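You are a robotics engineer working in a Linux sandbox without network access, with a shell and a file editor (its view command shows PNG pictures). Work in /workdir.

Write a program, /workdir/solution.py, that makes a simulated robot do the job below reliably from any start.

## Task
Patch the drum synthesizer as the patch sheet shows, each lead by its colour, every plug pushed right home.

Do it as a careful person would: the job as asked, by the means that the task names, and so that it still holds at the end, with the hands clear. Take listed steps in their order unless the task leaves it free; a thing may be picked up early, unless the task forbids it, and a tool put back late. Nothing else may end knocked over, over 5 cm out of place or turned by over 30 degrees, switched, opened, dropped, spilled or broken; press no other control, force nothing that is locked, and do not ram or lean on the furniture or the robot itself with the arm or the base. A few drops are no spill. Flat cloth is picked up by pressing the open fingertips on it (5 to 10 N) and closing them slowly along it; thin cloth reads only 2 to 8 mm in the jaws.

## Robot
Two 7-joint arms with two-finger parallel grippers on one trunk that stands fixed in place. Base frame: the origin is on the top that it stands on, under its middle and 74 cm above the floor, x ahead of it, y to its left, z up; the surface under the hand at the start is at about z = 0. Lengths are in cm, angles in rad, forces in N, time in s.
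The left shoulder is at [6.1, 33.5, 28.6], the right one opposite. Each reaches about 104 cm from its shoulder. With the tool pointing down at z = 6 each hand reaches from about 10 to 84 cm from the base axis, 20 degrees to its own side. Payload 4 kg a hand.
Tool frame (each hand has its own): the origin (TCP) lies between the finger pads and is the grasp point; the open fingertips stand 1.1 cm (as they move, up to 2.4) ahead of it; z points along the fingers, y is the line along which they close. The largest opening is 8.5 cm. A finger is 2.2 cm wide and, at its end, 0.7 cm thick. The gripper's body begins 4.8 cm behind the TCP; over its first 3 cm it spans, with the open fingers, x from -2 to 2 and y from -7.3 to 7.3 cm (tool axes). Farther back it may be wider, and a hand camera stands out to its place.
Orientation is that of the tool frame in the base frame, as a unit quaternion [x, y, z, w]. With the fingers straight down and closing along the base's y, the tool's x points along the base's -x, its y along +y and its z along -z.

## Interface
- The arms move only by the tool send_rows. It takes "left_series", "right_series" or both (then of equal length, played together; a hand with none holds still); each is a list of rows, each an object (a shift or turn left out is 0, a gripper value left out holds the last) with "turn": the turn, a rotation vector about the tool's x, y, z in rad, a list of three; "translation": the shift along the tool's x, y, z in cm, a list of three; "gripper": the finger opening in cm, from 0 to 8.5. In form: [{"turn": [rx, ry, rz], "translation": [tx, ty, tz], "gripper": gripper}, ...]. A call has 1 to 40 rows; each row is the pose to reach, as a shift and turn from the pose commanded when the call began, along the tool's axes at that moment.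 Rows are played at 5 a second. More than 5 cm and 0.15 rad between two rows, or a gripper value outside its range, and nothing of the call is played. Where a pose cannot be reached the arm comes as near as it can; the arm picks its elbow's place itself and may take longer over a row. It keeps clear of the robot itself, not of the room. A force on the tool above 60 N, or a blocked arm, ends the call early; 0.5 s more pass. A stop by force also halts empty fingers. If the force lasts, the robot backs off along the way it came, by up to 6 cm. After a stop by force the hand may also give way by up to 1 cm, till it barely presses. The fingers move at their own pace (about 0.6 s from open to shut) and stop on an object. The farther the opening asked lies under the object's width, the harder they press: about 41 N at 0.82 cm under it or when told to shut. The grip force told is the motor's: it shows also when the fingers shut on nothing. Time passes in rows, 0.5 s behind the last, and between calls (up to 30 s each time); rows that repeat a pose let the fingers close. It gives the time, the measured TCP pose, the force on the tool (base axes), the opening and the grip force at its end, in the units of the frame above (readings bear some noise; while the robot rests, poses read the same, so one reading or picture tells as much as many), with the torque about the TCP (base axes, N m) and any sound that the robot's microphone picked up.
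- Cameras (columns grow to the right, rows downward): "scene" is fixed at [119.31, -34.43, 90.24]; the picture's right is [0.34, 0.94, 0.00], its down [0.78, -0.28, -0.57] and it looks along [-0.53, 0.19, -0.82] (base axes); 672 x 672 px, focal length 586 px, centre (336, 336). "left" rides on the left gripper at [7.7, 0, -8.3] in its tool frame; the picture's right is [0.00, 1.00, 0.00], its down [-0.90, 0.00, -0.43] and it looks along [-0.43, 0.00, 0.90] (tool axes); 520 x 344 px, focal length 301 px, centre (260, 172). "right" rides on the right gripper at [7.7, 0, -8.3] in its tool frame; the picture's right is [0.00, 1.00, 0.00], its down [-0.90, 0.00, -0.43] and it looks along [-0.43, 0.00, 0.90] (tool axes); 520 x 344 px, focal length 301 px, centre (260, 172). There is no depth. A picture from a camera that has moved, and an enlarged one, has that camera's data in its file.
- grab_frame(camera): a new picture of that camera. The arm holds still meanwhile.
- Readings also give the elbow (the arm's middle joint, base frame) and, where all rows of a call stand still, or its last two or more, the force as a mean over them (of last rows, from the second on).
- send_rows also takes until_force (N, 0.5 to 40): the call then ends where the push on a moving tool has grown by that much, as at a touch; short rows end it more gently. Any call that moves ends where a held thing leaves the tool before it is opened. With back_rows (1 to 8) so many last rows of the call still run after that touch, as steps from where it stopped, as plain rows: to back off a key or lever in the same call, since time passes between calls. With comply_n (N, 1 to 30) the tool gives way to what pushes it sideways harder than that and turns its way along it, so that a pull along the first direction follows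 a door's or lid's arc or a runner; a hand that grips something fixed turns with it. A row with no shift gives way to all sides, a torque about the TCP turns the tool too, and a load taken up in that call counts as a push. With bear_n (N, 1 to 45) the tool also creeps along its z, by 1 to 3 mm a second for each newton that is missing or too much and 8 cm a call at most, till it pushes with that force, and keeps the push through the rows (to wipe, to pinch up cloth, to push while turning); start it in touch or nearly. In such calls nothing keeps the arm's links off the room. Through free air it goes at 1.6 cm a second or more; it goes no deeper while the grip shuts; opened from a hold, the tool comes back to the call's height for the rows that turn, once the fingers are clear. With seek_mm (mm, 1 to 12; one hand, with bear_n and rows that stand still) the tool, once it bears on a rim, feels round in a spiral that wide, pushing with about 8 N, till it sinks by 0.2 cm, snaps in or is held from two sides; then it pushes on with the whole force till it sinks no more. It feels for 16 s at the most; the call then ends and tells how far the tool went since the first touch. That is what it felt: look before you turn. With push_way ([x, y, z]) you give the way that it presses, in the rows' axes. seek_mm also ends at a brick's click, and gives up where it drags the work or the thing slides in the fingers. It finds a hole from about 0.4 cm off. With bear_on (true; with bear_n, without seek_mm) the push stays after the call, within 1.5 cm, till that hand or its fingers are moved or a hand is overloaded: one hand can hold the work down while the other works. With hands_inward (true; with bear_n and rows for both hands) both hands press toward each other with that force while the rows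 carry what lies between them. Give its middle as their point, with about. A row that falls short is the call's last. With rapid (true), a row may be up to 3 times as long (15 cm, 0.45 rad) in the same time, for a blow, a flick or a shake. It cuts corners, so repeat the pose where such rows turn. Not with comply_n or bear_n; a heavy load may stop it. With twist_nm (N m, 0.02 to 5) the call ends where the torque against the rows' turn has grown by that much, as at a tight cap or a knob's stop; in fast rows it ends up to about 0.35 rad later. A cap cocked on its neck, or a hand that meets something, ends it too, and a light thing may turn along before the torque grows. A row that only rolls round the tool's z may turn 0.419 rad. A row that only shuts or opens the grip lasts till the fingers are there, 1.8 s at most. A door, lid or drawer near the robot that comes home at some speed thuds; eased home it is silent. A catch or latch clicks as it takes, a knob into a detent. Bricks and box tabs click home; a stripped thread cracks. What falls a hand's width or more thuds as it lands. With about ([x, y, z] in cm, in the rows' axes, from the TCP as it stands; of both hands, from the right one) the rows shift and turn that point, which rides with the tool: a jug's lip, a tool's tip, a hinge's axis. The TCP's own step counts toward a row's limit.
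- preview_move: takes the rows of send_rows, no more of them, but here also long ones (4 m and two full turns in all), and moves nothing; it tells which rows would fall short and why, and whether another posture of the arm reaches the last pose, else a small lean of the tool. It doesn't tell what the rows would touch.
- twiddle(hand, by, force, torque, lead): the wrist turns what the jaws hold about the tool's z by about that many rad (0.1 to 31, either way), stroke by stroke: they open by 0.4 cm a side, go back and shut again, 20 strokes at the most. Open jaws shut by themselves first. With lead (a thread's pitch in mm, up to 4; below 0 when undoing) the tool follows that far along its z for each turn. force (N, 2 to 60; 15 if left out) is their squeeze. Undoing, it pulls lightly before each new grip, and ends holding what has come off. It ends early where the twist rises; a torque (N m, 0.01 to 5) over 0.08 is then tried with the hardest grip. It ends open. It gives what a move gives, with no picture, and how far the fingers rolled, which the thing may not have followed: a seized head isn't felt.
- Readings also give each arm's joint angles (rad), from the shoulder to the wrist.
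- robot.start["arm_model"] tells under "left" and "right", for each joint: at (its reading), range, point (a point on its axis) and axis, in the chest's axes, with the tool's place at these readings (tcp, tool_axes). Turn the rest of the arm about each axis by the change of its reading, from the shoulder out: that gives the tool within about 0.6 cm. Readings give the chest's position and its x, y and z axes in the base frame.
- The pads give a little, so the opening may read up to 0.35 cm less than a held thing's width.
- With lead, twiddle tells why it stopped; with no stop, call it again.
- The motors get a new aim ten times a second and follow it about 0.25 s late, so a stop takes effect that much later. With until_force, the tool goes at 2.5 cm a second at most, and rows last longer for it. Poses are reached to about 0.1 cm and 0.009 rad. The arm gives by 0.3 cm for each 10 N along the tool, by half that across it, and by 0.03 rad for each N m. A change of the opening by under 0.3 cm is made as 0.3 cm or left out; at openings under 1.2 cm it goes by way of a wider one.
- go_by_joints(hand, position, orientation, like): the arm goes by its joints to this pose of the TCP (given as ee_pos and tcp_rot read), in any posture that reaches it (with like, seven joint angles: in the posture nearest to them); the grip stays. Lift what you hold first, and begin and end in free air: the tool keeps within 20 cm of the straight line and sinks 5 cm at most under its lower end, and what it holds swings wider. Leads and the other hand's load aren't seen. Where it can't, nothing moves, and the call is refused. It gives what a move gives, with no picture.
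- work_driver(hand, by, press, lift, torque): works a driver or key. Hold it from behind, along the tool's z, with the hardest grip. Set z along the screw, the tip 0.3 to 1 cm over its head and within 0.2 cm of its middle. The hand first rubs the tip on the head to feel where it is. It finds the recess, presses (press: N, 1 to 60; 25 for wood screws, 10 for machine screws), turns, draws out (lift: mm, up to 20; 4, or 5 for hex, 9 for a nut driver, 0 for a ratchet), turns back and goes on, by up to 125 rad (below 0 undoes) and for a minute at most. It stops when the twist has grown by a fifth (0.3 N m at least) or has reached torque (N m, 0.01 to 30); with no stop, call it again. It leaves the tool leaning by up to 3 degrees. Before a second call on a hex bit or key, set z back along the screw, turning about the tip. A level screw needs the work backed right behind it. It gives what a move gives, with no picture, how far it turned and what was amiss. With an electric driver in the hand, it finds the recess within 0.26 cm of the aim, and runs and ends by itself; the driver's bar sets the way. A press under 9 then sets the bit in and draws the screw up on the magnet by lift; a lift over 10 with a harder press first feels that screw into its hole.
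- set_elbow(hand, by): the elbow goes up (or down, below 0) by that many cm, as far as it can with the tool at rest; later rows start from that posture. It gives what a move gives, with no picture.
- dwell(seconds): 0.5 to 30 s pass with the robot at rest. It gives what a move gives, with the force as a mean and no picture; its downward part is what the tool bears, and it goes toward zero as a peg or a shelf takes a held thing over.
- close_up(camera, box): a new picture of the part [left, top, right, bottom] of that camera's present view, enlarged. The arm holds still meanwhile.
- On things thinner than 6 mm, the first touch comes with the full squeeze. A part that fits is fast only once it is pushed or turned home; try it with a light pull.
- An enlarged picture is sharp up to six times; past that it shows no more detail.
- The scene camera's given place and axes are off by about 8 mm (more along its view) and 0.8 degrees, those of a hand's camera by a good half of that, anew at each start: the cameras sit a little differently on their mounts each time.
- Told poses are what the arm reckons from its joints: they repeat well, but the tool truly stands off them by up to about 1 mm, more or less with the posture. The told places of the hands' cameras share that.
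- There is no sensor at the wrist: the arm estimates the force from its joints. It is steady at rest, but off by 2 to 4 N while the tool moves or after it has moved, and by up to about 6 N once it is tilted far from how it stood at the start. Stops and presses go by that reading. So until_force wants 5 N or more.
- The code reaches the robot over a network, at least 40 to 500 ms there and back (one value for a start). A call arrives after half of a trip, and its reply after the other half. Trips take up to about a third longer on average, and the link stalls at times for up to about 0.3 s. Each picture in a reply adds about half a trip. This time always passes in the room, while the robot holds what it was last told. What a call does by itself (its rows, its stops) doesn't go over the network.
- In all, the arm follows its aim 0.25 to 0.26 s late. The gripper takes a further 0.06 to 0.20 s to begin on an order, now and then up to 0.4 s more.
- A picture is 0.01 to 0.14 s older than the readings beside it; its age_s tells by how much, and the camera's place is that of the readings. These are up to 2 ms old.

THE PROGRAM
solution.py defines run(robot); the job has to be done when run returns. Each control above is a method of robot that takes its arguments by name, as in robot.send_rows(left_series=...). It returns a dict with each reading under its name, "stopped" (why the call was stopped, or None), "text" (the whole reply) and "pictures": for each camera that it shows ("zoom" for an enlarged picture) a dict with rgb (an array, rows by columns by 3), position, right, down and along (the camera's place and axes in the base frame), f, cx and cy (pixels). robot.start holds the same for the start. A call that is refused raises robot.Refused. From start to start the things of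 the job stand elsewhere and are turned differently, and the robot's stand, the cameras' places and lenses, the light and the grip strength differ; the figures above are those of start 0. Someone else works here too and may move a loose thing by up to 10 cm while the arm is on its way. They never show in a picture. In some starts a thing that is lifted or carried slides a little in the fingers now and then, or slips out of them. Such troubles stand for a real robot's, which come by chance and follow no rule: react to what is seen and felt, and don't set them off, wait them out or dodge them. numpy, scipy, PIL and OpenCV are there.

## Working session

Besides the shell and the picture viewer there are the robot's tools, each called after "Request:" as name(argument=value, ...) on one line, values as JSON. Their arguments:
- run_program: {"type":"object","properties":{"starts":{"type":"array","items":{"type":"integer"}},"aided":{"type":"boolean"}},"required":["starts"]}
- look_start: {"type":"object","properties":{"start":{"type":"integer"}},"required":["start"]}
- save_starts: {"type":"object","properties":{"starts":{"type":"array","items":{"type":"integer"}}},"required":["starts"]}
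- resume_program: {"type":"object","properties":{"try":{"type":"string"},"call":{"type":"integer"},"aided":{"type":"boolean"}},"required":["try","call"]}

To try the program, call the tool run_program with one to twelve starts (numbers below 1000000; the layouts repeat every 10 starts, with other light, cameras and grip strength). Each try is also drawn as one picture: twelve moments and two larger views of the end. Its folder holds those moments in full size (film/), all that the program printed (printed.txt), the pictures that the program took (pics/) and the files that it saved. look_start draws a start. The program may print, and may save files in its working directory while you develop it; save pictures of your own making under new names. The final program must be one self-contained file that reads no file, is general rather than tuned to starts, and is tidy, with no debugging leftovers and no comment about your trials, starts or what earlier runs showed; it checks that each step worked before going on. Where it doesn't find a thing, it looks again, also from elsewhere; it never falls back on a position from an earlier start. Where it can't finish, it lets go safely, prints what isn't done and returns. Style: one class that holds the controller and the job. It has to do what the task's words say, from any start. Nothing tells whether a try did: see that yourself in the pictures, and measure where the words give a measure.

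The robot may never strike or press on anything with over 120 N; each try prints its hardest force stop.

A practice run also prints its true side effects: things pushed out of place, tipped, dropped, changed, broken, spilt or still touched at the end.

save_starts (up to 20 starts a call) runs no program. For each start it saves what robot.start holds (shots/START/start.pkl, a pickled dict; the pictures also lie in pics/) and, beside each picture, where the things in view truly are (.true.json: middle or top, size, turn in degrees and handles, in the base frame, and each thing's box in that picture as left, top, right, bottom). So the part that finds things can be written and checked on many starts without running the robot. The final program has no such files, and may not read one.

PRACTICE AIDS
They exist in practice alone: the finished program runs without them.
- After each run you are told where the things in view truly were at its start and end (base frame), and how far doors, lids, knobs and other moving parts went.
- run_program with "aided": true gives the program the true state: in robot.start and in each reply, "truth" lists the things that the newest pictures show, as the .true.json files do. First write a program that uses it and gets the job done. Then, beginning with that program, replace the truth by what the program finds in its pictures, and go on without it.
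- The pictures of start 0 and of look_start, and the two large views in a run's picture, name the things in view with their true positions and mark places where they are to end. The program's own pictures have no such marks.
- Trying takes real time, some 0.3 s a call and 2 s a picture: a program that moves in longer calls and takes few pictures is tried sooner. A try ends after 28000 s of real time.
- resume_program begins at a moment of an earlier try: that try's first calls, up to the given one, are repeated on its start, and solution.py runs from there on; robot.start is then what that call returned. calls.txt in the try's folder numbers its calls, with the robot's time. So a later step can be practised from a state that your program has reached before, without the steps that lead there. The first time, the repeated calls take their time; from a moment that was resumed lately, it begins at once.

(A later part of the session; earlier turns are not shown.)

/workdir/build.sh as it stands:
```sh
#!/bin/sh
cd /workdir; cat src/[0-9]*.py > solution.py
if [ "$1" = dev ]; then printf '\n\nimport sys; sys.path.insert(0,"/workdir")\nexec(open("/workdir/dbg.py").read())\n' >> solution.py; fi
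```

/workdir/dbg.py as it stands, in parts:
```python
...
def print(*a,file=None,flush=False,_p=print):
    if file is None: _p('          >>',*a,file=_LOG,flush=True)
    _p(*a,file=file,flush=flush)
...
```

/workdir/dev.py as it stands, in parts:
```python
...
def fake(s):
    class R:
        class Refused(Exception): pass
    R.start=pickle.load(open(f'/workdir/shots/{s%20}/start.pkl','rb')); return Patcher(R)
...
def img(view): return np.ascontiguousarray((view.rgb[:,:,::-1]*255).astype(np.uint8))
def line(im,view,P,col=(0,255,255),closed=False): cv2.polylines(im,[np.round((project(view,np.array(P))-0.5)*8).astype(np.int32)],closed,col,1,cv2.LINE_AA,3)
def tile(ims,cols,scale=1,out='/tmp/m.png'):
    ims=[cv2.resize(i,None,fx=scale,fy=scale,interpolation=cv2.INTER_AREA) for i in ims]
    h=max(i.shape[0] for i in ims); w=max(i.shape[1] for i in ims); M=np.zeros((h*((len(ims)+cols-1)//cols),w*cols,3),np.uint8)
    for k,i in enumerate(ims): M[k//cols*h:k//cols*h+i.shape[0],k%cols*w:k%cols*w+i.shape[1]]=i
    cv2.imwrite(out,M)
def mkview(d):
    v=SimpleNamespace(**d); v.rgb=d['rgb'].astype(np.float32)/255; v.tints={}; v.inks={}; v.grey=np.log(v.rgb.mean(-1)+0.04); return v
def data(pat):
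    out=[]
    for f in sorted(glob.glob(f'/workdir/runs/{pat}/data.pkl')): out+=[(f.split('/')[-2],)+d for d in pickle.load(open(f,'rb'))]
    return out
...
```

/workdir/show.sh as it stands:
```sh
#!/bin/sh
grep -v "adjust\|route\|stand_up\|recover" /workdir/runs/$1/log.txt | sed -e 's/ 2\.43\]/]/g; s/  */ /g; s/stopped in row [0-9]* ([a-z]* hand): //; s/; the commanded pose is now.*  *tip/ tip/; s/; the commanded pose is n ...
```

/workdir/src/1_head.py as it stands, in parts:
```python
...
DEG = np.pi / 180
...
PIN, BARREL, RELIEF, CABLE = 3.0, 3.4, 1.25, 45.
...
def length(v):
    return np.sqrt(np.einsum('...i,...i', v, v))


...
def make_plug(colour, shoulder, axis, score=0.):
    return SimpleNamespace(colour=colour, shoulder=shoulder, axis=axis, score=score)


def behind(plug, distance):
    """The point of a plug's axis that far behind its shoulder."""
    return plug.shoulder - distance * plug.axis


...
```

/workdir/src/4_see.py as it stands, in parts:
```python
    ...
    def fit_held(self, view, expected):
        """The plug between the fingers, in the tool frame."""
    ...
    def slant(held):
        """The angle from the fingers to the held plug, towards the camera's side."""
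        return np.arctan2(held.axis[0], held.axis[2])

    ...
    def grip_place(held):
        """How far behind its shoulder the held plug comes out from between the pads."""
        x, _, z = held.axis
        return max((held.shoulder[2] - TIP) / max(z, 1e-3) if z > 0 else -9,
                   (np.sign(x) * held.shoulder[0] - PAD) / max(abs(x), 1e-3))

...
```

```bash
cd /workdir; ./show.sh 016_start1 | head -100
```

```text
33 ===== red []
33 confirm ['[-21.5 5.7 -6.2]@270,0 s1.00', '[-25.8 5.7 -6.2]@268,0 s1.00']
46 examine [-25.5 5.6 -6.2]@269,-3 s0.97 guess off 4.0 ERR [-0.02 -0.14 -0.02] yaw 0 pitch -2
46 grasp left cost 6.7 tilt 27 skew -60 roll 0 open 7.6
red lead: the fingers did not close on the barrel
66 ===== yellow []
66 confirm ['[21.6 -12. -4.9]@271,0 s1.00', '[25.8 -12. -4.9]@270,0 s1.00']
80 examine [21.2 -12. -4.8]@269,2 s0.98 guess off 0.4 ERR [0.13 -0.1 0.26] yaw -1 pitch 2
80 grasp left cost 1.3 tilt 26 skew 24 roll 0 open 3.5
94 held b63 s1.75 B[-0.29] y-0.04 sc0.56 w1.36 | true b64 s2.24 B[-0.54] TIPERR [-0.21 0.11 -0.16]
109 held b18 s1.61 B[-0.46] y-0.04 sc0.63 w1.32 | true b19 s1.93 B[-0.53] TIPERR [-0.13 -0. -0.27]
109 insert 12
118 held b21 s1.65 B[-0.48] y-0.05 sc0.54 w1.32 | true b22 s1.97 B[-0.53] TIPERR [-0.09 -0.05 -0.29]
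126 heard touch 28 snap tip -2.96 [2.8 -4.3 3.8] w1.32
130 ===== yellow [12]
130 confirm ['[25.9 -12.4 -4.9]@302,0 s1.00']
142 examine [25.7 -12.3 -4.8]@303,3 s0.97 guess off 0.3 ERR [0.1 -0.15 0.3] yaw 0 pitch 3
142 grasp left cost 0.1 tilt 33 skew 0 roll -0 open 2.4
155 held b63 s0.97 B[0.54] y-0.04 sc0.56 w1.36 | true b57 s1.85 B[-0.31] TIPERR [0.29 -0.01 -0.79]
170 held b23 s1.31 B[-0.14] y-0.04 sc0.59 w1.32 | true b25 s1.72 B[-0.35] TIPERR [-0.08 0.07 -0.32]
170 insert 2
179 held b19 s1.19 B[-0.09] y-0.03 sc0.43 w1.32 | true b21 s1.64 B[-0.17] TIPERR [-0.23 -0.04 -0.37]
184 stop touch 6 tip -0.64 [-5.3 2.5 5.8] w1.32
186 stop touch 10 tip 0.18 [-5.4 2.6 6.] w1.32
188 stop touch 6 tip 0.04 [-5.4 2.6 5.9] w1.32
201 stop SANK tip -1.14 [-5.2 2.2 4.7] w1.36
204 stop touch 28 snap tip -2.17 [-5.2 2.1 3.6] w1.36
208 ===== green [2, 12]
208 confirm ['[31.6 -12. -4.9]@270,0 s1.00', '[35.9 -12. -4.9]@270,0 s1.00']
218 examine [31.3 -12. -4.9]@270,1 s0.99 guess off 0.3 
218 grasp left cost 0.6 tilt 45 skew 12 roll -0 open 2.9
232 held b43 s1.21 B[-0.26] y-0.05 sc0.49 w1.36 
248 held b15 s1.39 B[-0.55] y-0.02 sc0.49 w1.32 
248 insert 15
256 held b16 s1.27 B[-0.55] y-0.09 sc0.43 w1.32 
262 stop touch 6 tip -1.23 [14.1 -4.2 5.2] w1.32
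265 heard touch 28 snap tip -2.93 [14.1 -4.2 3.5] w1.32
270 ===== green [2, 12, 15]
270 confirm ['[37.3 -11.3 -4.9]@323,0 s1.00']
279 examine [36.9 -11.4 -4.9]@322,-0 s1.00 guess off 0.4 
279 grasp left cost 0.1 tilt 37 skew 0 roll -0 open 2.4
292 held b55 s1.20 B[0.11] y-0.07 sc0.47 w1.36 
308 held b25 s1.28 B[-0.27] y-0.06 sc0.50 w1.32 
308 insert 5
317 held b27 s1.30 B[-0.33] y-0.03 sc0.39 w1.32 
323 stop touch 6 tip -1.09 [5.7 1.8 5.2] w1.32
326 heard touch 28 snap tip -2.99 [5.6 1.7 3.3] w1.32
331 ===== orange [2, 5, 12, 15]
331 confirm ['[-35.2 -2.4 -6.2]@239,0 s1.00', '[-38. 0.9 -6.2]@243,0 s1.00']
345 examine [-34.9 -2.4 -6.2]@239,-5 s0.96 guess off 0.3 ERR [-0.05 -0.19 -0.03] yaw -1 pitch -5
345 grasp left cost 1.8 tilt 39 skew -17 roll 8 open 3.5
362 held b14 s1.35 B[-0.23] y0.08 sc0.39 w1.36 | true b51 s1.90 B[-0.74] TIPERR [-2.26 0.36 1.12]
378 held b11 s1.43 B[-0.73] y-0.08 sc0.61 w1.32 | true b12 s1.79 B[-0.75] TIPERR [-0.09 0.01 -0.34]
378 insert 4
386 held b5 s1.04 B[-0.51] y0.01 sc0.52 w1.32 | true b11 s1.80 B[-0.8] TIPERR [-0.26 0.14 -0.7]
392 stop touch 6 tip -0.24 [1.6 2.7 6.2] w1.32
394 stop touch 10 tip 0.00 [1.6 2.6 6.2] w1.32
395 stop touch 6 tip -0.01 [1.6 2.6 6.2] w1.32
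411 stop SANK tip -2.30 [1.2 2.1 3.8] w1.32
415 ===== orange [2, 4, 5, 12, 15]
415 confirm ['[-28.1 0.2 -6.2]@215,0 s0.98']
424 examine [-27.6 0.1 -5.5]@204,-22 s0.93 guess off 0.9 ERR [0.02 -0. 0.19] yaw 10 pitch -1
424 grasp left cost 0.4 tilt 22 skew 6 roll 7 open 2.4
438 held b48 s0.95 B[0.11] y0.09 sc0.63 w1.40 | true b47 s1.57 B[-0.38] TIPERR [0.07 0.22 -0.46]
455 held b19 s0.98 B[-0.] y-0.02 sc0.63 w1.32 | true b25 s1.53 B[-0.37] TIPERR [-0.22 0.04 -0.36]
455 insert 14
465 held b26 s1.08 B[-0.23] y-0.00 sc0.50 w1.32 | true b27 s1.49 B[-0.41] TIPERR [-0.09 0.07 -0.32]
470 stop touch 6 tip -0.85 [8.6 -4.2 5.3] w1.32
473 heard touch 28 snap tip -2.85 [8.5 -4.3 3.3] w1.32
478 ===== white [2, 4, 5, 12, 14, 15]
478 confirm ['[-35.8 15.9 -6.2]@262,0 s1.00', '[-39.9 16.5 -6.2]@262,0 s1.00', '[8.7 -2.3 0.7]@137,0 s0.68']
493 examine [-35.6 15.7 -6.2]@259,-5 s1.00 guess off 0.3 ERR [0.04 -0.11 -0.03] yaw -2 pitch -5
493 grasp left cost 8.0 tilt 52 skew -49 roll 8 open 7.6
white lead: the fingers did not close on the barrel
519 ===== blue [2, 4, 5, 12, 14, 15]
519 confirm ['[41.7 -12. -4.9]@270,0 s1.00', '[45.9 -11.9 -4.9]@269,0 s1.00']
533 examine [41.3 -12. -4.9]@271,-1 s1.00 guess off 0.4 ERR [0.09 -0.12 0.13] yaw 0 pitch -1
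533 grasp left cost 2.0 tilt 50 skew 24 roll 0 open 3.5
548 held b37 s1.35 B[-0.53] y-0.05 sc0.54 w1.32 | true b40 s1.77 B[-0.71] TIPERR [-0.24 0.07 -0.2]
567 held b10 s1.41 B[-0.81] y-0.04 sc0.54 w1.32 | true b9 s1.73 B[-0.71] TIPERR [-0.1 -0.02 -0.33]
567 insert 10
574 held b10 s1.39 B[-0.83] y-0.04 sc0.44 w1.32 | true b10 s1.64 B[-0.68] TIPERR [-0.17 0.02 -0.25]
583 heard touch 28 snap tip -2.95 [-5.5 -4.4 3.7] w1.32
588 END 7 {'red': 1, 'orange': 0, 'yellow': 0, 'green': 0, 'blue': 0, 'white': 1} cpu 29
```

```bash
cd /workdir; ./build.sh; cat > t9.py <<'E'
from dev import *
P=fake(0); ims=[]; E=[]
for run,kind,a,b,t,views,w in data(sys.argv[1]):
    if kind!='held' or not t: continue
    v=mkview(views); P.pose=lambda:w
    if len(sys.argv)>2:  # refit from a perturbed truth as expectation
        rng=np.random.default_rng(len(E)); be=P.slant(t)+rng.normal()*0.1; ax=np.array([np.sin(be),0,np.cos(be)])
        a=make_plug(a.colour,behind(t,P.grip_place(t))+[0.2+rng.normal()*.25,0,0]+1.3*ax,ax); b=P.fit_held(v,a)
    e=behind(b,-PIN)-behind(t,-PIN)+[0,0,0.2]; E.append([*e,(P.slant(b)-P.slant(t))/DEG])
    if length(e)>0.5:
        print(run,a.colour,e,'b %.0f/%.0f sc %.2f'%(P.slant(b)/DEG,P.slant(t)/DEG,b.score)); im=img(v); p,R=w
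        for pl,col in((b,(255,255,0)),):
            for s in(-3,0,3.4,4.65):
                r={-3:.3,4.65:.33}.get(s,.7); an=np.linspace(0,6.283,24)[:,None]
                line(im,v,p+(behind(pl,s)+r*(np.cos(an)*[0,1,0]+np.sin(an)*np.cross([0,1,0],pl.axis)))@R.T,col)
        ims.append(im[:,170:350])
E=np.array(E); print(len(E),'median',np.median(E,0),'p80',np.percentile(abs(E),80,0))
if ims: tile(ims[:16],8,1.1)
E
python3 t9.py '016_*'
```

```text
016_start0 red [-0.59  0.12  0.39] b 29/39 sc 0.63
016_start0 white [ 0.09  0.13 -2.24] b 105/65 sc 0.44
016_start1 yellow [ 0.29 -0.01 -0.59] b 63/57 sc 0.56
016_start1 yellow [ 0.13 -0.05 -0.97] b 19/21 sc 0.43
016_start1 orange [-2.26  0.36  1.32] b 14/51 sc 0.39
016_start1 orange [-0.13  0.13 -0.75] b 5/11 sc 0.52
016_start4 yellow [-0.34  0.16  0.49] b 54/61 sc 0.56
016_start4 yellow [ 0.07  0.04 -0.7 ] b 22/27 sc 0.56
016_start4 white [-2.58  0.06  2.11] b 6/46 sc 0.40
016_start4 white [-3.53  0.15  2.74] b -11/29 sc 0.40
016_start5 red [-1.22 -0.1   3.14] b 4/23 sc 0.32
016_start5 orange [ 0.03 -0.    0.81] b 16/19 sc 0.41
016_start5 white [-1.61 -0.1   3.39] b 7/45 sc 0.26
61 median [-0.    0.05  0.04 -0.75] p80 [0.21 0.11 0.39 5.25]
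```

View /tmp/m.png

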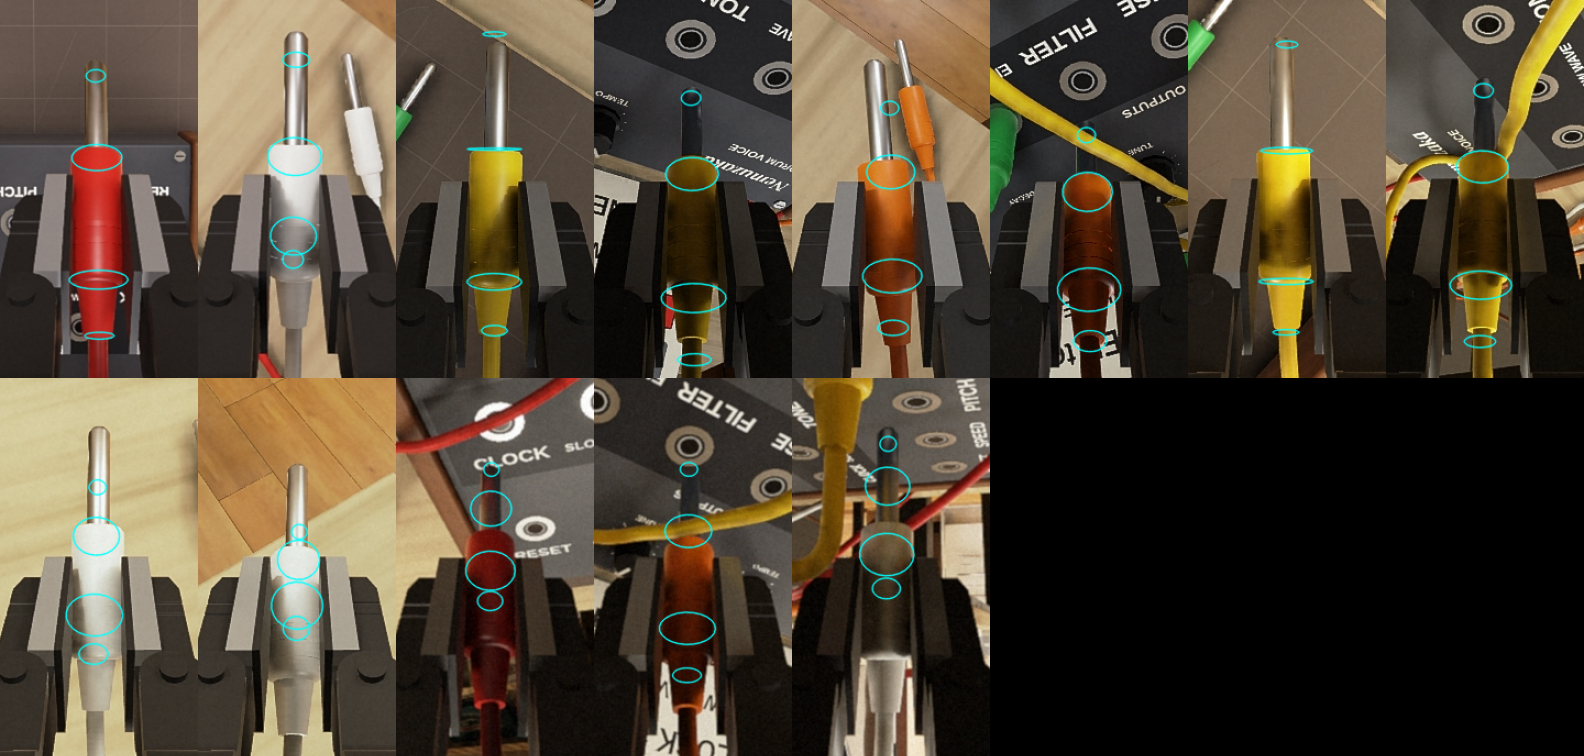

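```bash
cd /workdir && wc -l src/*.py && cat src/1_head.py src/2_init.py
```

```text
  192 src/1_head.py
   20 src/2_init.py
  251 src/3_move.py
  309 src/4_see.py
  344 src/5_job.py
 1116 total
"""Patch the drum synthesizer as its patch sheet shows.

Each plug is picked up by its barrel, stood up in the fingers against the synthesizer's front
edge, measured there with the hand camera and pushed into its jack until it snaps home.
Lengths are in cm and angles in rad. A pose is a pair (position, axes as columns).
"""
from types import SimpleNamespace

import cv2
import numpy as np
from scipy.optimize import least_squares
from scipy.spatial.transform import Rotation

HANDS = ('left', 'right')
UP = np.array([0., 0., 1.])
DEG = np.pi / 180

# A plug, from its shoulder (where the pin leaves the barrel), and its cable.
PIN, BARREL, RELIEF, CABLE = 3.0, 3.4, 1.25, 45.
RADIUS, LYING = 0.7, 0.67
# Points on one side of its outline: behind the shoulder, to the side, round the end; outward to the side, ahead.
BODY_OUTLINE = np.array([*((s, RADIUS, 0, 1, 0) for s in (0.3, 0.7, 1.2, 1.8, 2.4, 3.0)),
                         (3.85, 0.45, 0, 1, 0), (4.15, 0.4, 0, 1, 0), (4.45, 0.36, 0, 1, 0),
                         (0.02, 0.4, 0.5, 0.1, 1), (0.02, 0.46, 0.44, 0.1, 1), (0.02, 0.52, 0.37, 0.2, 1),
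                         (3.38, 0.57, -0.34, 0.3, -0.95), (3.36, 0.62, -0.26, 0.4, -0.9), (4.65, 0.28, -0.19, 0.3, -0.95)])
PIN_OUTLINE = np.array([(-0.8, 0.32, 0, 1, 0), (-1.7, 0.32, 0, 1, 0), (-2.4, 0.32, 0, 1, 0),
                        (-2.95, 0.04, 0.18, 0, 1), (-2.95, 0.12, 0.14, 0.2, 1)])
HUES = {'red': 2., 'orange': 25., 'yellow': 50., 'green': 132., 'blue': 220.}
COLOURS = (*HUES, 'white')

# The synthesizer, from the middle of its jacks: x along the rows, y to the back, z up.
JACKS = np.array([[3.83 * (k - 3.5), y, 0.] for y in (3.25, -3.25) for k in range(8)])
FRONT, BACK, END, HEIGHT, MAT = -7.87, 11.2, 17.2, 5.6, 1.1
MAT_SIZE = np.array([68., 36.])
SYNTH_PARTS = (((-END, FRONT, -9), (END, BACK, 0)), ((-6, 7.3, 0), (14.5, 9.9, 2)),
               ((-END, FRONT - 0.4, -9), (1.4 - END, BACK, 0.4)), ((END - 1.4, FRONT - 0.4, -9), (END, BACK, 0.4)))
LOOPS = (-END - 3, FRONT - 3, -9), (END + 3, BACK, 10)

# The sheet, from the middle of its foot: x to the right, y up the paper.
SHEET_SIZE, SHEET_LEAN = np.array([42., 29.7]), 32 * DEG
MARKS = np.array([[4.84 * (k - 3.5), y] for y in (21.85, 14.15) for k in range(8)])

# The gripper, in the tool frame. Sections of the fingers: z, half width in x, thickness in y.
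PAD, TIP = 1.1, 2.43
SECTIONS = ((TIP, PAD, 0.68), (1.75, PAD, 1.35), (0.7, PAD, 1.35), (-0.4, PAD, 1.35), (-1.5, 1.4, 1.45),
            (-2.1, 1.4, 2.85), (-3.6, 1.75, 3.9), (-5.1, 1.75, 4.9), (-6.6, 1.75, 5.95), (-8.4, 2., 5.95))
BALLS = np.array([[0, 0, -6.8, 2], [0, 0, -12.5, 4.3], [0, 0, -17, 4.8], [0, 0, -22, 4.8], [-3.7, 0, -10.3, 2.6],
                  [8.2, 0, -10, 2.2], [5.5, 2.2, -15.4, 3.2], [5.5, -2.2, -15.4, 3.2]])
GRIP_AT, AJAR = 1.3, 2.4
SIGHT = np.array([-0.3, 0, 0.954])
REST = -0.12, 0, 1.35, 0, 1.95


def unit(v):
    v = np.asarray(v, float)
    return v / np.maximum(np.linalg.norm(v, axis=-1, keepdims=True), 1e-9)


def length(v):
    return np.sqrt(np.einsum('...i,...i', v, v))


def dot(a, b):
    return (a * b).sum(-1, keepdims=True)


def apply(R, v):
    return (R @ np.asarray(v, float)[..., None])[..., 0]


def turn(axis, angle):
    """Rotation matrices about unit axes."""
    K = np.cross(np.eye(3), np.asarray(axis, float)[..., None, :])
    angle = np.asarray(angle, float)[..., None, None]
    return np.eye(3) + np.sin(angle) * K + (1 - np.cos(angle)) * (K @ K)


def heading(yaw, pitch=0.):
    yaw, pitch = np.broadcast_arrays(yaw, pitch)
    return np.stack([np.cos(yaw) * np.cos(pitch), np.sin(yaw) * np.cos(pitch), np.sin(pitch)], -1)


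def axes(z, x):
    """The frame with this z whose x is as near to the given one as can be."""
    z, x = np.broadcast_arrays(unit(z), x)
    x = unit(x - z * dot(x, z))
    return np.stack([x, np.cross(z, x), z], -1)


def tool(yaw, tilt):
    """Tool axes with x towards yaw and the fingers tilted that way from straight down."""
    return axes(heading(yaw, tilt - np.pi / 2), heading(yaw, tilt))


def bearing(v):
    return np.arctan2(v[..., 1], v[..., 0])


def grid(*values):
    return [g.ravel() for g in np.meshgrid(*values, indexing='ij')]


def ramp(x, low, high):
    return np.clip((x - low) / (high - low), 0, 1)


def box_distance(points, low, high):
    out = np.maximum(np.asarray(low) - points, points - np.asarray(high))
    return length(np.maximum(out, 0)) + np.minimum(out.max(-1), 0)


def rod_distance(points, rods):
    """The distance to the nearest of some rods, each given by its two ends and its radius."""
    nearest = np.full(points.shape[:-1], np.inf)
    for a, b, radius in rods:
        along = np.clip((points - a) @ (b - a) / np.sum((b - a) ** 2), 0, 1)
        nearest = np.minimum(nearest, length(points - a - along[..., None] * (b - a)) - radius)
    return nearest


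def project(view, points):
    d = (points - view.at) @ view.axes
    return view.centre + view.f * d[..., :2] / np.maximum(d[..., 2:], 0.1)


def rays(view, pixels):
    d = (np.asarray(pixels, float) - view.centre) / view.f
    return unit(d @ view.axes[:, :2].T + view.axes[:, 2])


def at_height(view, pixels, z):
    ray = rays(view, pixels)
    return view.at + ray * (z - view.at[2]) / np.minimum(ray[..., 2:], -0.05)


def in_view(view, points, margin=0.):
    pixels = project(view, points)
    return np.all((pixels > margin) & (pixels < np.array(view.rgb.shape[1::-1]) - margin), -1)


def sample(image, pixels):
    flat = (pixels.reshape(len(pixels), -1, 2) - 0.5).astype(np.float32)
    values = cv2.remap(image, flat, None, cv2.INTER_LINEAR, borderMode=cv2.BORDER_REPLICATE)
    return values.reshape(pixels.shape[:-1] + image.shape[2:])


def flatten(view, image, middle, right, down, size, scale):
    """The image as it lies on a rectangle in space, at scale pixels a cm."""
    shape = np.round(np.asarray(size) * scale).astype(int)
    corner = middle - right * (shape[0] - 1) / 2 / scale - down * (shape[1] - 1) / 2 / scale
    lens = np.array([[view.f, 0, view.centre[0] - 0.5], [0, view.f, view.centre[1] - 0.5], [0, 0, 1]])
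    warp = lens @ view.axes.T @ np.column_stack([right / scale, down / scale, corner - view.at])
    return cv2.warpPerspective(image, warp, tuple(shape), flags=cv2.INTER_LINEAR | cv2.WARP_INVERSE_MAP,
                               borderMode=cv2.BORDER_REPLICATE)


def blur(image, sigma):
    return cv2.GaussianBlur(image, (0, 0), max(sigma, 0.3))


def peak(image):
    """The highest value and its place (column, row), to a fraction of a pixel."""
    row, col = np.unravel_index(image[1:-1, 1:-1].argmax(), np.subtract(image.shape, 2))
    near = image[row:row + 3, col:col + 3]
    shift = [np.clip((c - a) / max(4 * b - 2 * a - 2 * c, 1e-9), -0.5, 0.5) for a, b, c in (near[1], near[:, 1])]
    return near[1, 1], np.array([col, row]) + 1 + shift


def maximise(score, start, spread, rng, rounds=12, tries=300):
    """Cross-entropy search; score takes one candidate a row."""
    best, mean, cov = np.array(start, float), np.array(start, float), np.diag(np.square(spread))
    for _ in range(rounds):
        candidates = np.vstack([best, rng.multivariate_normal(mean, cov, tries)])
        values = score(candidates)
        elite = candidates[np.argsort(-values)[:tries // 10]]
        best, mean, cov = elite[0], elite.mean(0), 0.25 * cov + np.cov(elite.T)
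    return best, values.max()


def make_plug(colour, shoulder, axis, score=0.):
    return SimpleNamespace(colour=colour, shoulder=shoulder, axis=axis, score=score)


def behind(plug, distance):
    """The point of a plug's axis that far behind its shoulder."""
    return plug.shoulder - distance * plug.axis


class Setback(Exception):
    """A step did not work out."""


class Patcher:
    """The controller of both arms, and the job."""

    def __init__(self, robot):
        self.robot, self.readings = robot, robot.start
        self.rng = np.random.default_rng(0)
        self.arms = {hand: self.read_arm(hand) for hand in HANDS}
        self.aim = {hand: self.pose(hand) for hand in HANDS}
        self.hand, self.held, self.anchor = HANDS[0], None, None
        self.mount_error = {camera: np.zeros(6) for camera in ('scene', *HANDS)}
        self.first_view = {camera: self.make_view(camera, raw) for camera, raw in robot.start['pictures'].items()}
        self.mount = {}
        for hand in HANDS:
            (p, R), (at, turned) = self.pose(hand), self.first_view[hand].told
            self.mount[hand] = R.T @ (at - p), R.T @ turned
        self.synth = self.mat = self.sheet = None
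        self.sightings, self.patch, self.seated, self.loose = [], {}, set(), {}
        self.setbacks = dict.fromkeys(COLOURS, 0)
        self.popped = False
```

```bash
cd /workdir && cat src/3_move.py
```

```text
    # ------------------------------------------------------------------ controller

    def pose(self, hand=None):
        hand = hand or self.hand
        return (np.array(self.readings[hand + '_ee_pos'], float),
                Rotation.from_quat(self.readings[hand + '_tcp_rot']).as_matrix())

    def angles(self, hand=None):
        return np.array(self.readings[(hand or self.hand) + '_joint angles'], float)

    def opening(self):
        return self.readings[self.hand + '_gripper_width']

    def heard(self, sound):
        return sound in str(self.readings.get('heard'))

    def command(self, control, aim, **arguments):
        """Make a call that moves the working hand; tell whether it was stopped."""
        self.readings = control(**arguments)
        stopped = bool(self.readings['stopped'])
        self.aim[self.hand] = self.pose() if stopped or 'bear_n' in arguments else aim
        self.popped |= self.heard('pop')
        if self.held and self.opening() < 0.9:
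            self.held = None
            raise Setback('the plug slipped out of the fingers')
        return stopped

    def rows(self, poses, opening=None, **options):
        p, R = self.aim[self.hand]
        grip = {} if opening is None else {'gripper': float(opening)}
        series = [{'translation': ((at - p) @ R).tolist(),
                   'turn': Rotation.from_matrix(R.T @ turned).as_rotvec().tolist(), **grip} for at, turned in poses]
        return self.command(self.robot.send_rows, poses[-1], **{self.hand + '_series': series}, **options)

    def grip(self, opening):
        self.rows([self.aim[self.hand]], opening)

    def slide(self, p, R=None, step=2.5, **options):
        """Go straight to a pose; tell whether something stopped the hand."""
        start, turned = self.aim[self.hand]
        spin = np.zeros(3) if R is None else Rotation.from_matrix(turned.T @ R).as_rotvec()
        count = int(max(length(p - start) / step, length(spin) / 0.1)) + 1
        poses = [(start + t * (p - start), turned @ turn(unit(spin), t * length(spin)))
                 for t in np.arange(1, count + 1) / count]
        return any(self.rows(poses[k:k + 40], **options) for k in range(0, count, 40))

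    def move(self, p, R=None, **options):
        """Go straight to a pose through free air."""
        if self.slide(p, R, **options):
            raise Setback('the hand met something')
        if length(self.pose()[0] - p) > 1:
            self.jump(self.angles(), self.pose())
            raise Setback('the arm fell short')

    def rise(self, by, **options):
        self.move(self.aim[self.hand][0] + by * UP, **options)

    def jump(self, q, pose=None, halvings=2):
        """Go by the joints, in pieces short enough to stay near the straight line between the postures."""
        start = self.angles()
        count = int(abs(q - start)[:6].max() / 1.1) + 1
        for k in range(1, count + 1):
            node = start + (q - start) * k / count
            p, R = pose if pose and k == count else self.forward(node)[:2]
            try:
                stopped = self.command(self.robot.go_by_joints, (p, R), hand=self.hand, position=p.tolist(),
                                       orientation=Rotation.from_matrix(R).as_quat().tolist(), like=node.tolist())
            except self.robot.Refused:
                if not halvings:
                    raise Setback('the arm has no way there') from None
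                self.jump((self.angles() + node) / 2, None, halvings - 1)
                self.jump(node, (p, R), halvings - 1)
                continue
            if stopped:
                raise Setback('the arm met something')

    # ------------------------------------------------------------------ kinematics

    def read_arm(self, hand):
        """The joints and the tool of an arm with all its angles at zero."""
        model, chest = self.robot.start['arm_model'][hand], np.array(self.robot.start['chest position'])
        R, t, points, ways = np.eye(3), np.zeros(3), [], []
        for axis, point, angle in zip(unit(model['axis']), np.array(model['point']), model['at']):
            points.append(R @ point + t + chest)
            ways.append(R @ axis)
            back = turn(axis, -angle)
            R, t = R @ back, t + R @ (point - back @ point)
        tcp, turned = R @ model['tcp'] + t + chest, R @ np.transpose(model['tool_axes'])
        return SimpleNamespace(points=points, ways=ways, tcp=tcp, axes=axes(turned[:, 2], turned[:, 0]),
                               range=np.transpose(model['range']), shoulder=np.array([*points[0][:2], points[1][2]]),
                               links=np.diff([points[1][2], points[3][2], points[5][2], tcp[2]]))

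    def forward(self, q, hand=None):
        """The tool's position and axes at these joint angles, and the places of the joints."""
        arm = self.arms[hand or self.hand]
        R, t, joints = np.eye(3), np.zeros(q.shape[:-1] + (3,)), []
        for point, way, angle in zip(arm.points, arm.ways, np.moveaxis(q, -1, 0)):
            joints.append(R @ point + t)
            R = R @ turn(way, angle)
            t = joints[-1] - R @ point
        return R @ arm.tcp + t, R @ arm.axes, np.stack(joints, -2)

    def inverse(self, p, R, swing, flip):
        """Joint angles for a pose with the elbow swung from upright, as if the links had no offsets."""
        def euler(M, sign):
            return np.stack([np.arctan2(sign * M[..., 1, 2], sign * M[..., 0, 2]),
                             sign * np.arccos(np.clip(M[..., 2, 2], -1, 1)),
                             np.arctan2(sign * M[..., 2, 1], -sign * M[..., 2, 0])], -1)

        arm = self.arms[self.hand]
        upper, fore, hand = arm.links
        reach = p - hand * R[..., 2] - arm.shoulder
        far, way = np.clip(length(reach), upper - fore + 0.01, upper + fore - 0.01), unit(reach)
        bend = np.arccos((far ** 2 - upper ** 2 - fore ** 2) / (2 * upper * fore))
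        rise = np.arccos((far ** 2 + upper ** 2 - fore ** 2) / (2 * far * upper))[..., None]
        side = unit(np.cross(UP, way))
        out = np.cos(swing)[..., None] * np.cross(way, side) + np.sin(swing)[..., None] * side
        frame = axes(np.cos(rise) * way + np.sin(rise) * out, way)
        one, other = euler(frame, 1), euler(frame, -1)
        shoulder = np.where(abs(one).sum(-1, keepdims=True) < abs(other).sum(-1, keepdims=True), one, other)
        wrist = euler((frame @ turn([0, 1, 0], bend)).swapaxes(-1, -2) @ R @ arm.axes.T, flip)
        bend = np.broadcast_to(bend[..., None], wrist.shape)[..., :1]
        return np.concatenate([shoulder, bend, wrist], -1) * np.sign(np.sum(arm.ways, 1))

    # ------------------------------------------------------------------ room and ways

    def room(self, points):
        """How far points are from the synthesizer, the seated plugs, the sheet and the rest of the robot."""
        at = self.from_synth(points)
        p, _, joints = self.forward(self.angles(self.other_hand()), self.other_hand())
        rods = [(joints[1], joints[3], 6), (joints[3], joints[5], 6), (joints[5], p, 9), (0 * UP, 100 * UP, 6)]
        rods += [(arm.shoulder * [1, 1, 0], arm.shoulder, 6) for arm in self.arms.values()]
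        gap = np.min([rod_distance(points, rods), self.sheet_distance(points), box_distance(at, *SYNTH_PARTS[0])], 0)
        near = box_distance(at, *SYNTH_PARTS[0]) < 9
        plugs = [(JACKS[jack], JACKS[jack] + BARREL * UP, RADIUS) for jack in self.seated]
        plugs += [(JACKS[jack], JACKS[jack] + (BARREL + RELIEF) * UP, 0.35) for jack in self.seated]
        gap[near] = np.min([gap[near], rod_distance(at[near], plugs),
                            *(box_distance(at[near], *part) for part in SYNTH_PARTS[1:])], 0)
        return gap

    def other_hand(self):
        return HANDS[self.hand == HANDS[0]]

    @staticmethod
    def hull(p, R, opening):
        """Balls that outline the gripper at these poses: their middles and their radii."""
        points = np.array([(x * wide, side * thick, z) for z, wide, thick in SECTIONS
                           for side in (-1, 1) for x in (-1, 0, 1)])
        spread = np.sign(points[:, 1]) * np.interp(points[:, 2], (-8.4, -2), (0.1, 0.5))
        points = points + np.asarray(opening)[..., None, None] * spread[:, None] * [0, 1, 0]
        points = np.concatenate([points, np.broadcast_to(BALLS[:, :3], points.shape[:-2] + (len(BALLS), 3))], -2)
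        return p[..., None, :] + points @ R.swapaxes(-1, -2), np.r_[np.zeros(len(spread)), BALLS[:, 3]]

    def hand_room(self, p, R, opening):
        points, radii = self.hull(p, R, opening)
        return (self.room(points) - radii).min(-1)

    def arm_room(self, joints):
        """The room round the links. They also stay well over the table and in front of the shoulders."""
        t = np.array([0, 0.25, 0.5, 0.75, 1])[:, None]
        elbow, wrist = joints[..., 3:4, :], joints[..., 5:6, :]
        points = np.concatenate([elbow + t * (wrist - elbow), elbow + 0.35 * (joints[..., 1:2, :] - elbow)], -2)
        back = max(self.from_synth(arm.shoulder)[1] for arm in self.arms.values()) + 15
        return np.min([self.room(points), points[..., 2] - 5, back - self.from_synth(points)[..., 1],
                       points[..., 0] + 18], 0).min(-1) - 5

    def postures(self, p, R):
        """For each chain of poses, the cost of the best posture to follow it in, and its first joint angles."""
        swing, flip = grid(np.arange(-90, 91, 15) * DEG, (1, -1))
        p, R, aim, (low, high) = p[:, None], R[:, None], p[:, None], self.arms[self.hand].range
        for _ in range(3):
            q = self.inverse(aim, R, swing[:, None], flip[:, None])
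            reached, _, joints = self.forward(q)
            aim = aim + p - reached
        margin, gap = np.minimum(q - low, high - q).min((2, 3)), self.arm_room(joints).min(2)
        good = (length(reached - p).max(2) < 0.4) & (margin > 0.08) & (gap > 1)
        good &= abs(np.diff(q, axis=2)).max((2, 3), initial=0) < 1.3
        way = abs(q[:, :, 0] - self.angles())
        cost = (0.4 * swing ** 2 + 1.5 * ramp(margin, 0.4, 0.08) ** 2 + ramp(gap, 5, 1) + 0.3 * (flip < 0)
                + 0.15 * way.max(-1) + 0.05 * way.sum(-1))
        cost = np.where(good, cost, np.inf)
        return cost.min(1), q[np.arange(len(q)), cost.argmin(1), 0]

    def choose(self, cost, R, *places):
        """The cheapest of many ways to lead the tool, with axes R, through places; None if none can be done."""
        chains, order, best = np.stack(places, 1), np.argsort(cost), None
        order = order[np.isfinite(cost[order])]
        for k in range(0, len(order), 40):
            batch = order[k:k + 40]
            if best and best.cost < cost[batch[0]] + 0.3:
                break
            extra, q = self.postures(chains[batch], R[batch, None])
            i = (cost[batch] + extra).argmin()
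            if cost[batch[i]] + extra[i] < (best.cost if best else np.inf):
                best = SimpleNamespace(cost=cost[batch[i]] + extra[i], index=batch[i], q=q[i], R=R[batch[i]],
                                       places=chains[batch[i]])
        return best

    def route(self, goal):
        """Postures that lead to the goal clear of everything, high over the leads, without straining a cable."""
        def margins(q):
            p, R, joints = self.forward(q)
            points, radii = self.hull(p, R, self.opening())
            if self.held:
                points[..., 1, :] = p + R @ behind(self.held, -PIN)
            points, radii = points[..., few, :], radii[few]
            hard = np.minimum(self.room(points), points[..., 2] - MAT) - radii
            soft = np.minimum(box_distance(self.from_synth(points), *LOOPS), points[..., 2] - 9) - radii
            slack = 0 * p[..., 0] if self.anchor is None else CABLE - 10 - length(p - self.anchor)
            return np.stack([np.minimum(hard.min(-1), self.arm_room(joints)), soft.min(-1), slack, 65 - p[..., 2]], -1)

        def shortfall(vias):
            nodes = np.clip(vias.reshape(len(vias), -1, 7), low + 0.1, high - 0.1)
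            nodes = np.concatenate([np.tile(start, (len(nodes), 1, 1)), nodes, np.tile(goal, (len(nodes), 1, 1))], 1)
            legs = np.diff(nodes, axis=1)
            path = nodes[:, :-1, None] + np.linspace(0, 1, 15)[1:, None] * legs[:, :, None]
            return np.maximum(wanted - margins(path), 0).max((1, 2)), abs(legs).max(2).sum(1), nodes[0, 1:]

        def score(vias):
            short, way, _ = shortfall(vias)
            return -short @ [2, 0.4, 0.5, 0.2] - way

        start, (low, high) = self.angles(), self.arms[self.hand].range
        few = np.r_[0, 1, 2, 3, 5, 30, 32, 33, 35, 48, 50, 51, 53, -len(BALLS):0]
        wanted = np.minimum([4, 0, 0, 0], margins(np.array([start, goal])).min(0) - 0.3)
        short, _, nodes = shortfall(np.zeros((1, 0)))
        for count in (1, 2):
            if np.all(short[0] < [1, 2, 3, 10]):
                break
            vias = np.linspace(start, goal, count + 2)[1:-1].ravel()
            spread = np.tile(0.3 + 0.2 * abs(goal - start), count)
            short, _, nodes = shortfall(maximise(score, vias, spread, self.rng, 6 * count, 100)[0][None])
        if short[0, 0] > min(2.5, wanted[0]) or short[0, 2] > 8:
            raise Setback('there is no clear way')
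        return nodes

    def travel(self, plan):
        """Go to the first pose of a plan."""
        if not plan:
            raise Setback('it is out of reach')
        for node in self.route(plan.q)[:-1]:
            self.jump(node)
        self.jump(plan.q, (plan.places[0], plan.R))

    def rest(self, swing=0.):
        """Fold the working arm up, out of the way and out of the scene camera's view."""
        goal = np.array([swing, *REST, np.copysign(np.pi / 2, self.angles()[6])])
        if abs(goal - self.angles()).max() > 0.2:
            for node in self.route(goal) if self.sheet else [goal]:
                self.jump(node)
```

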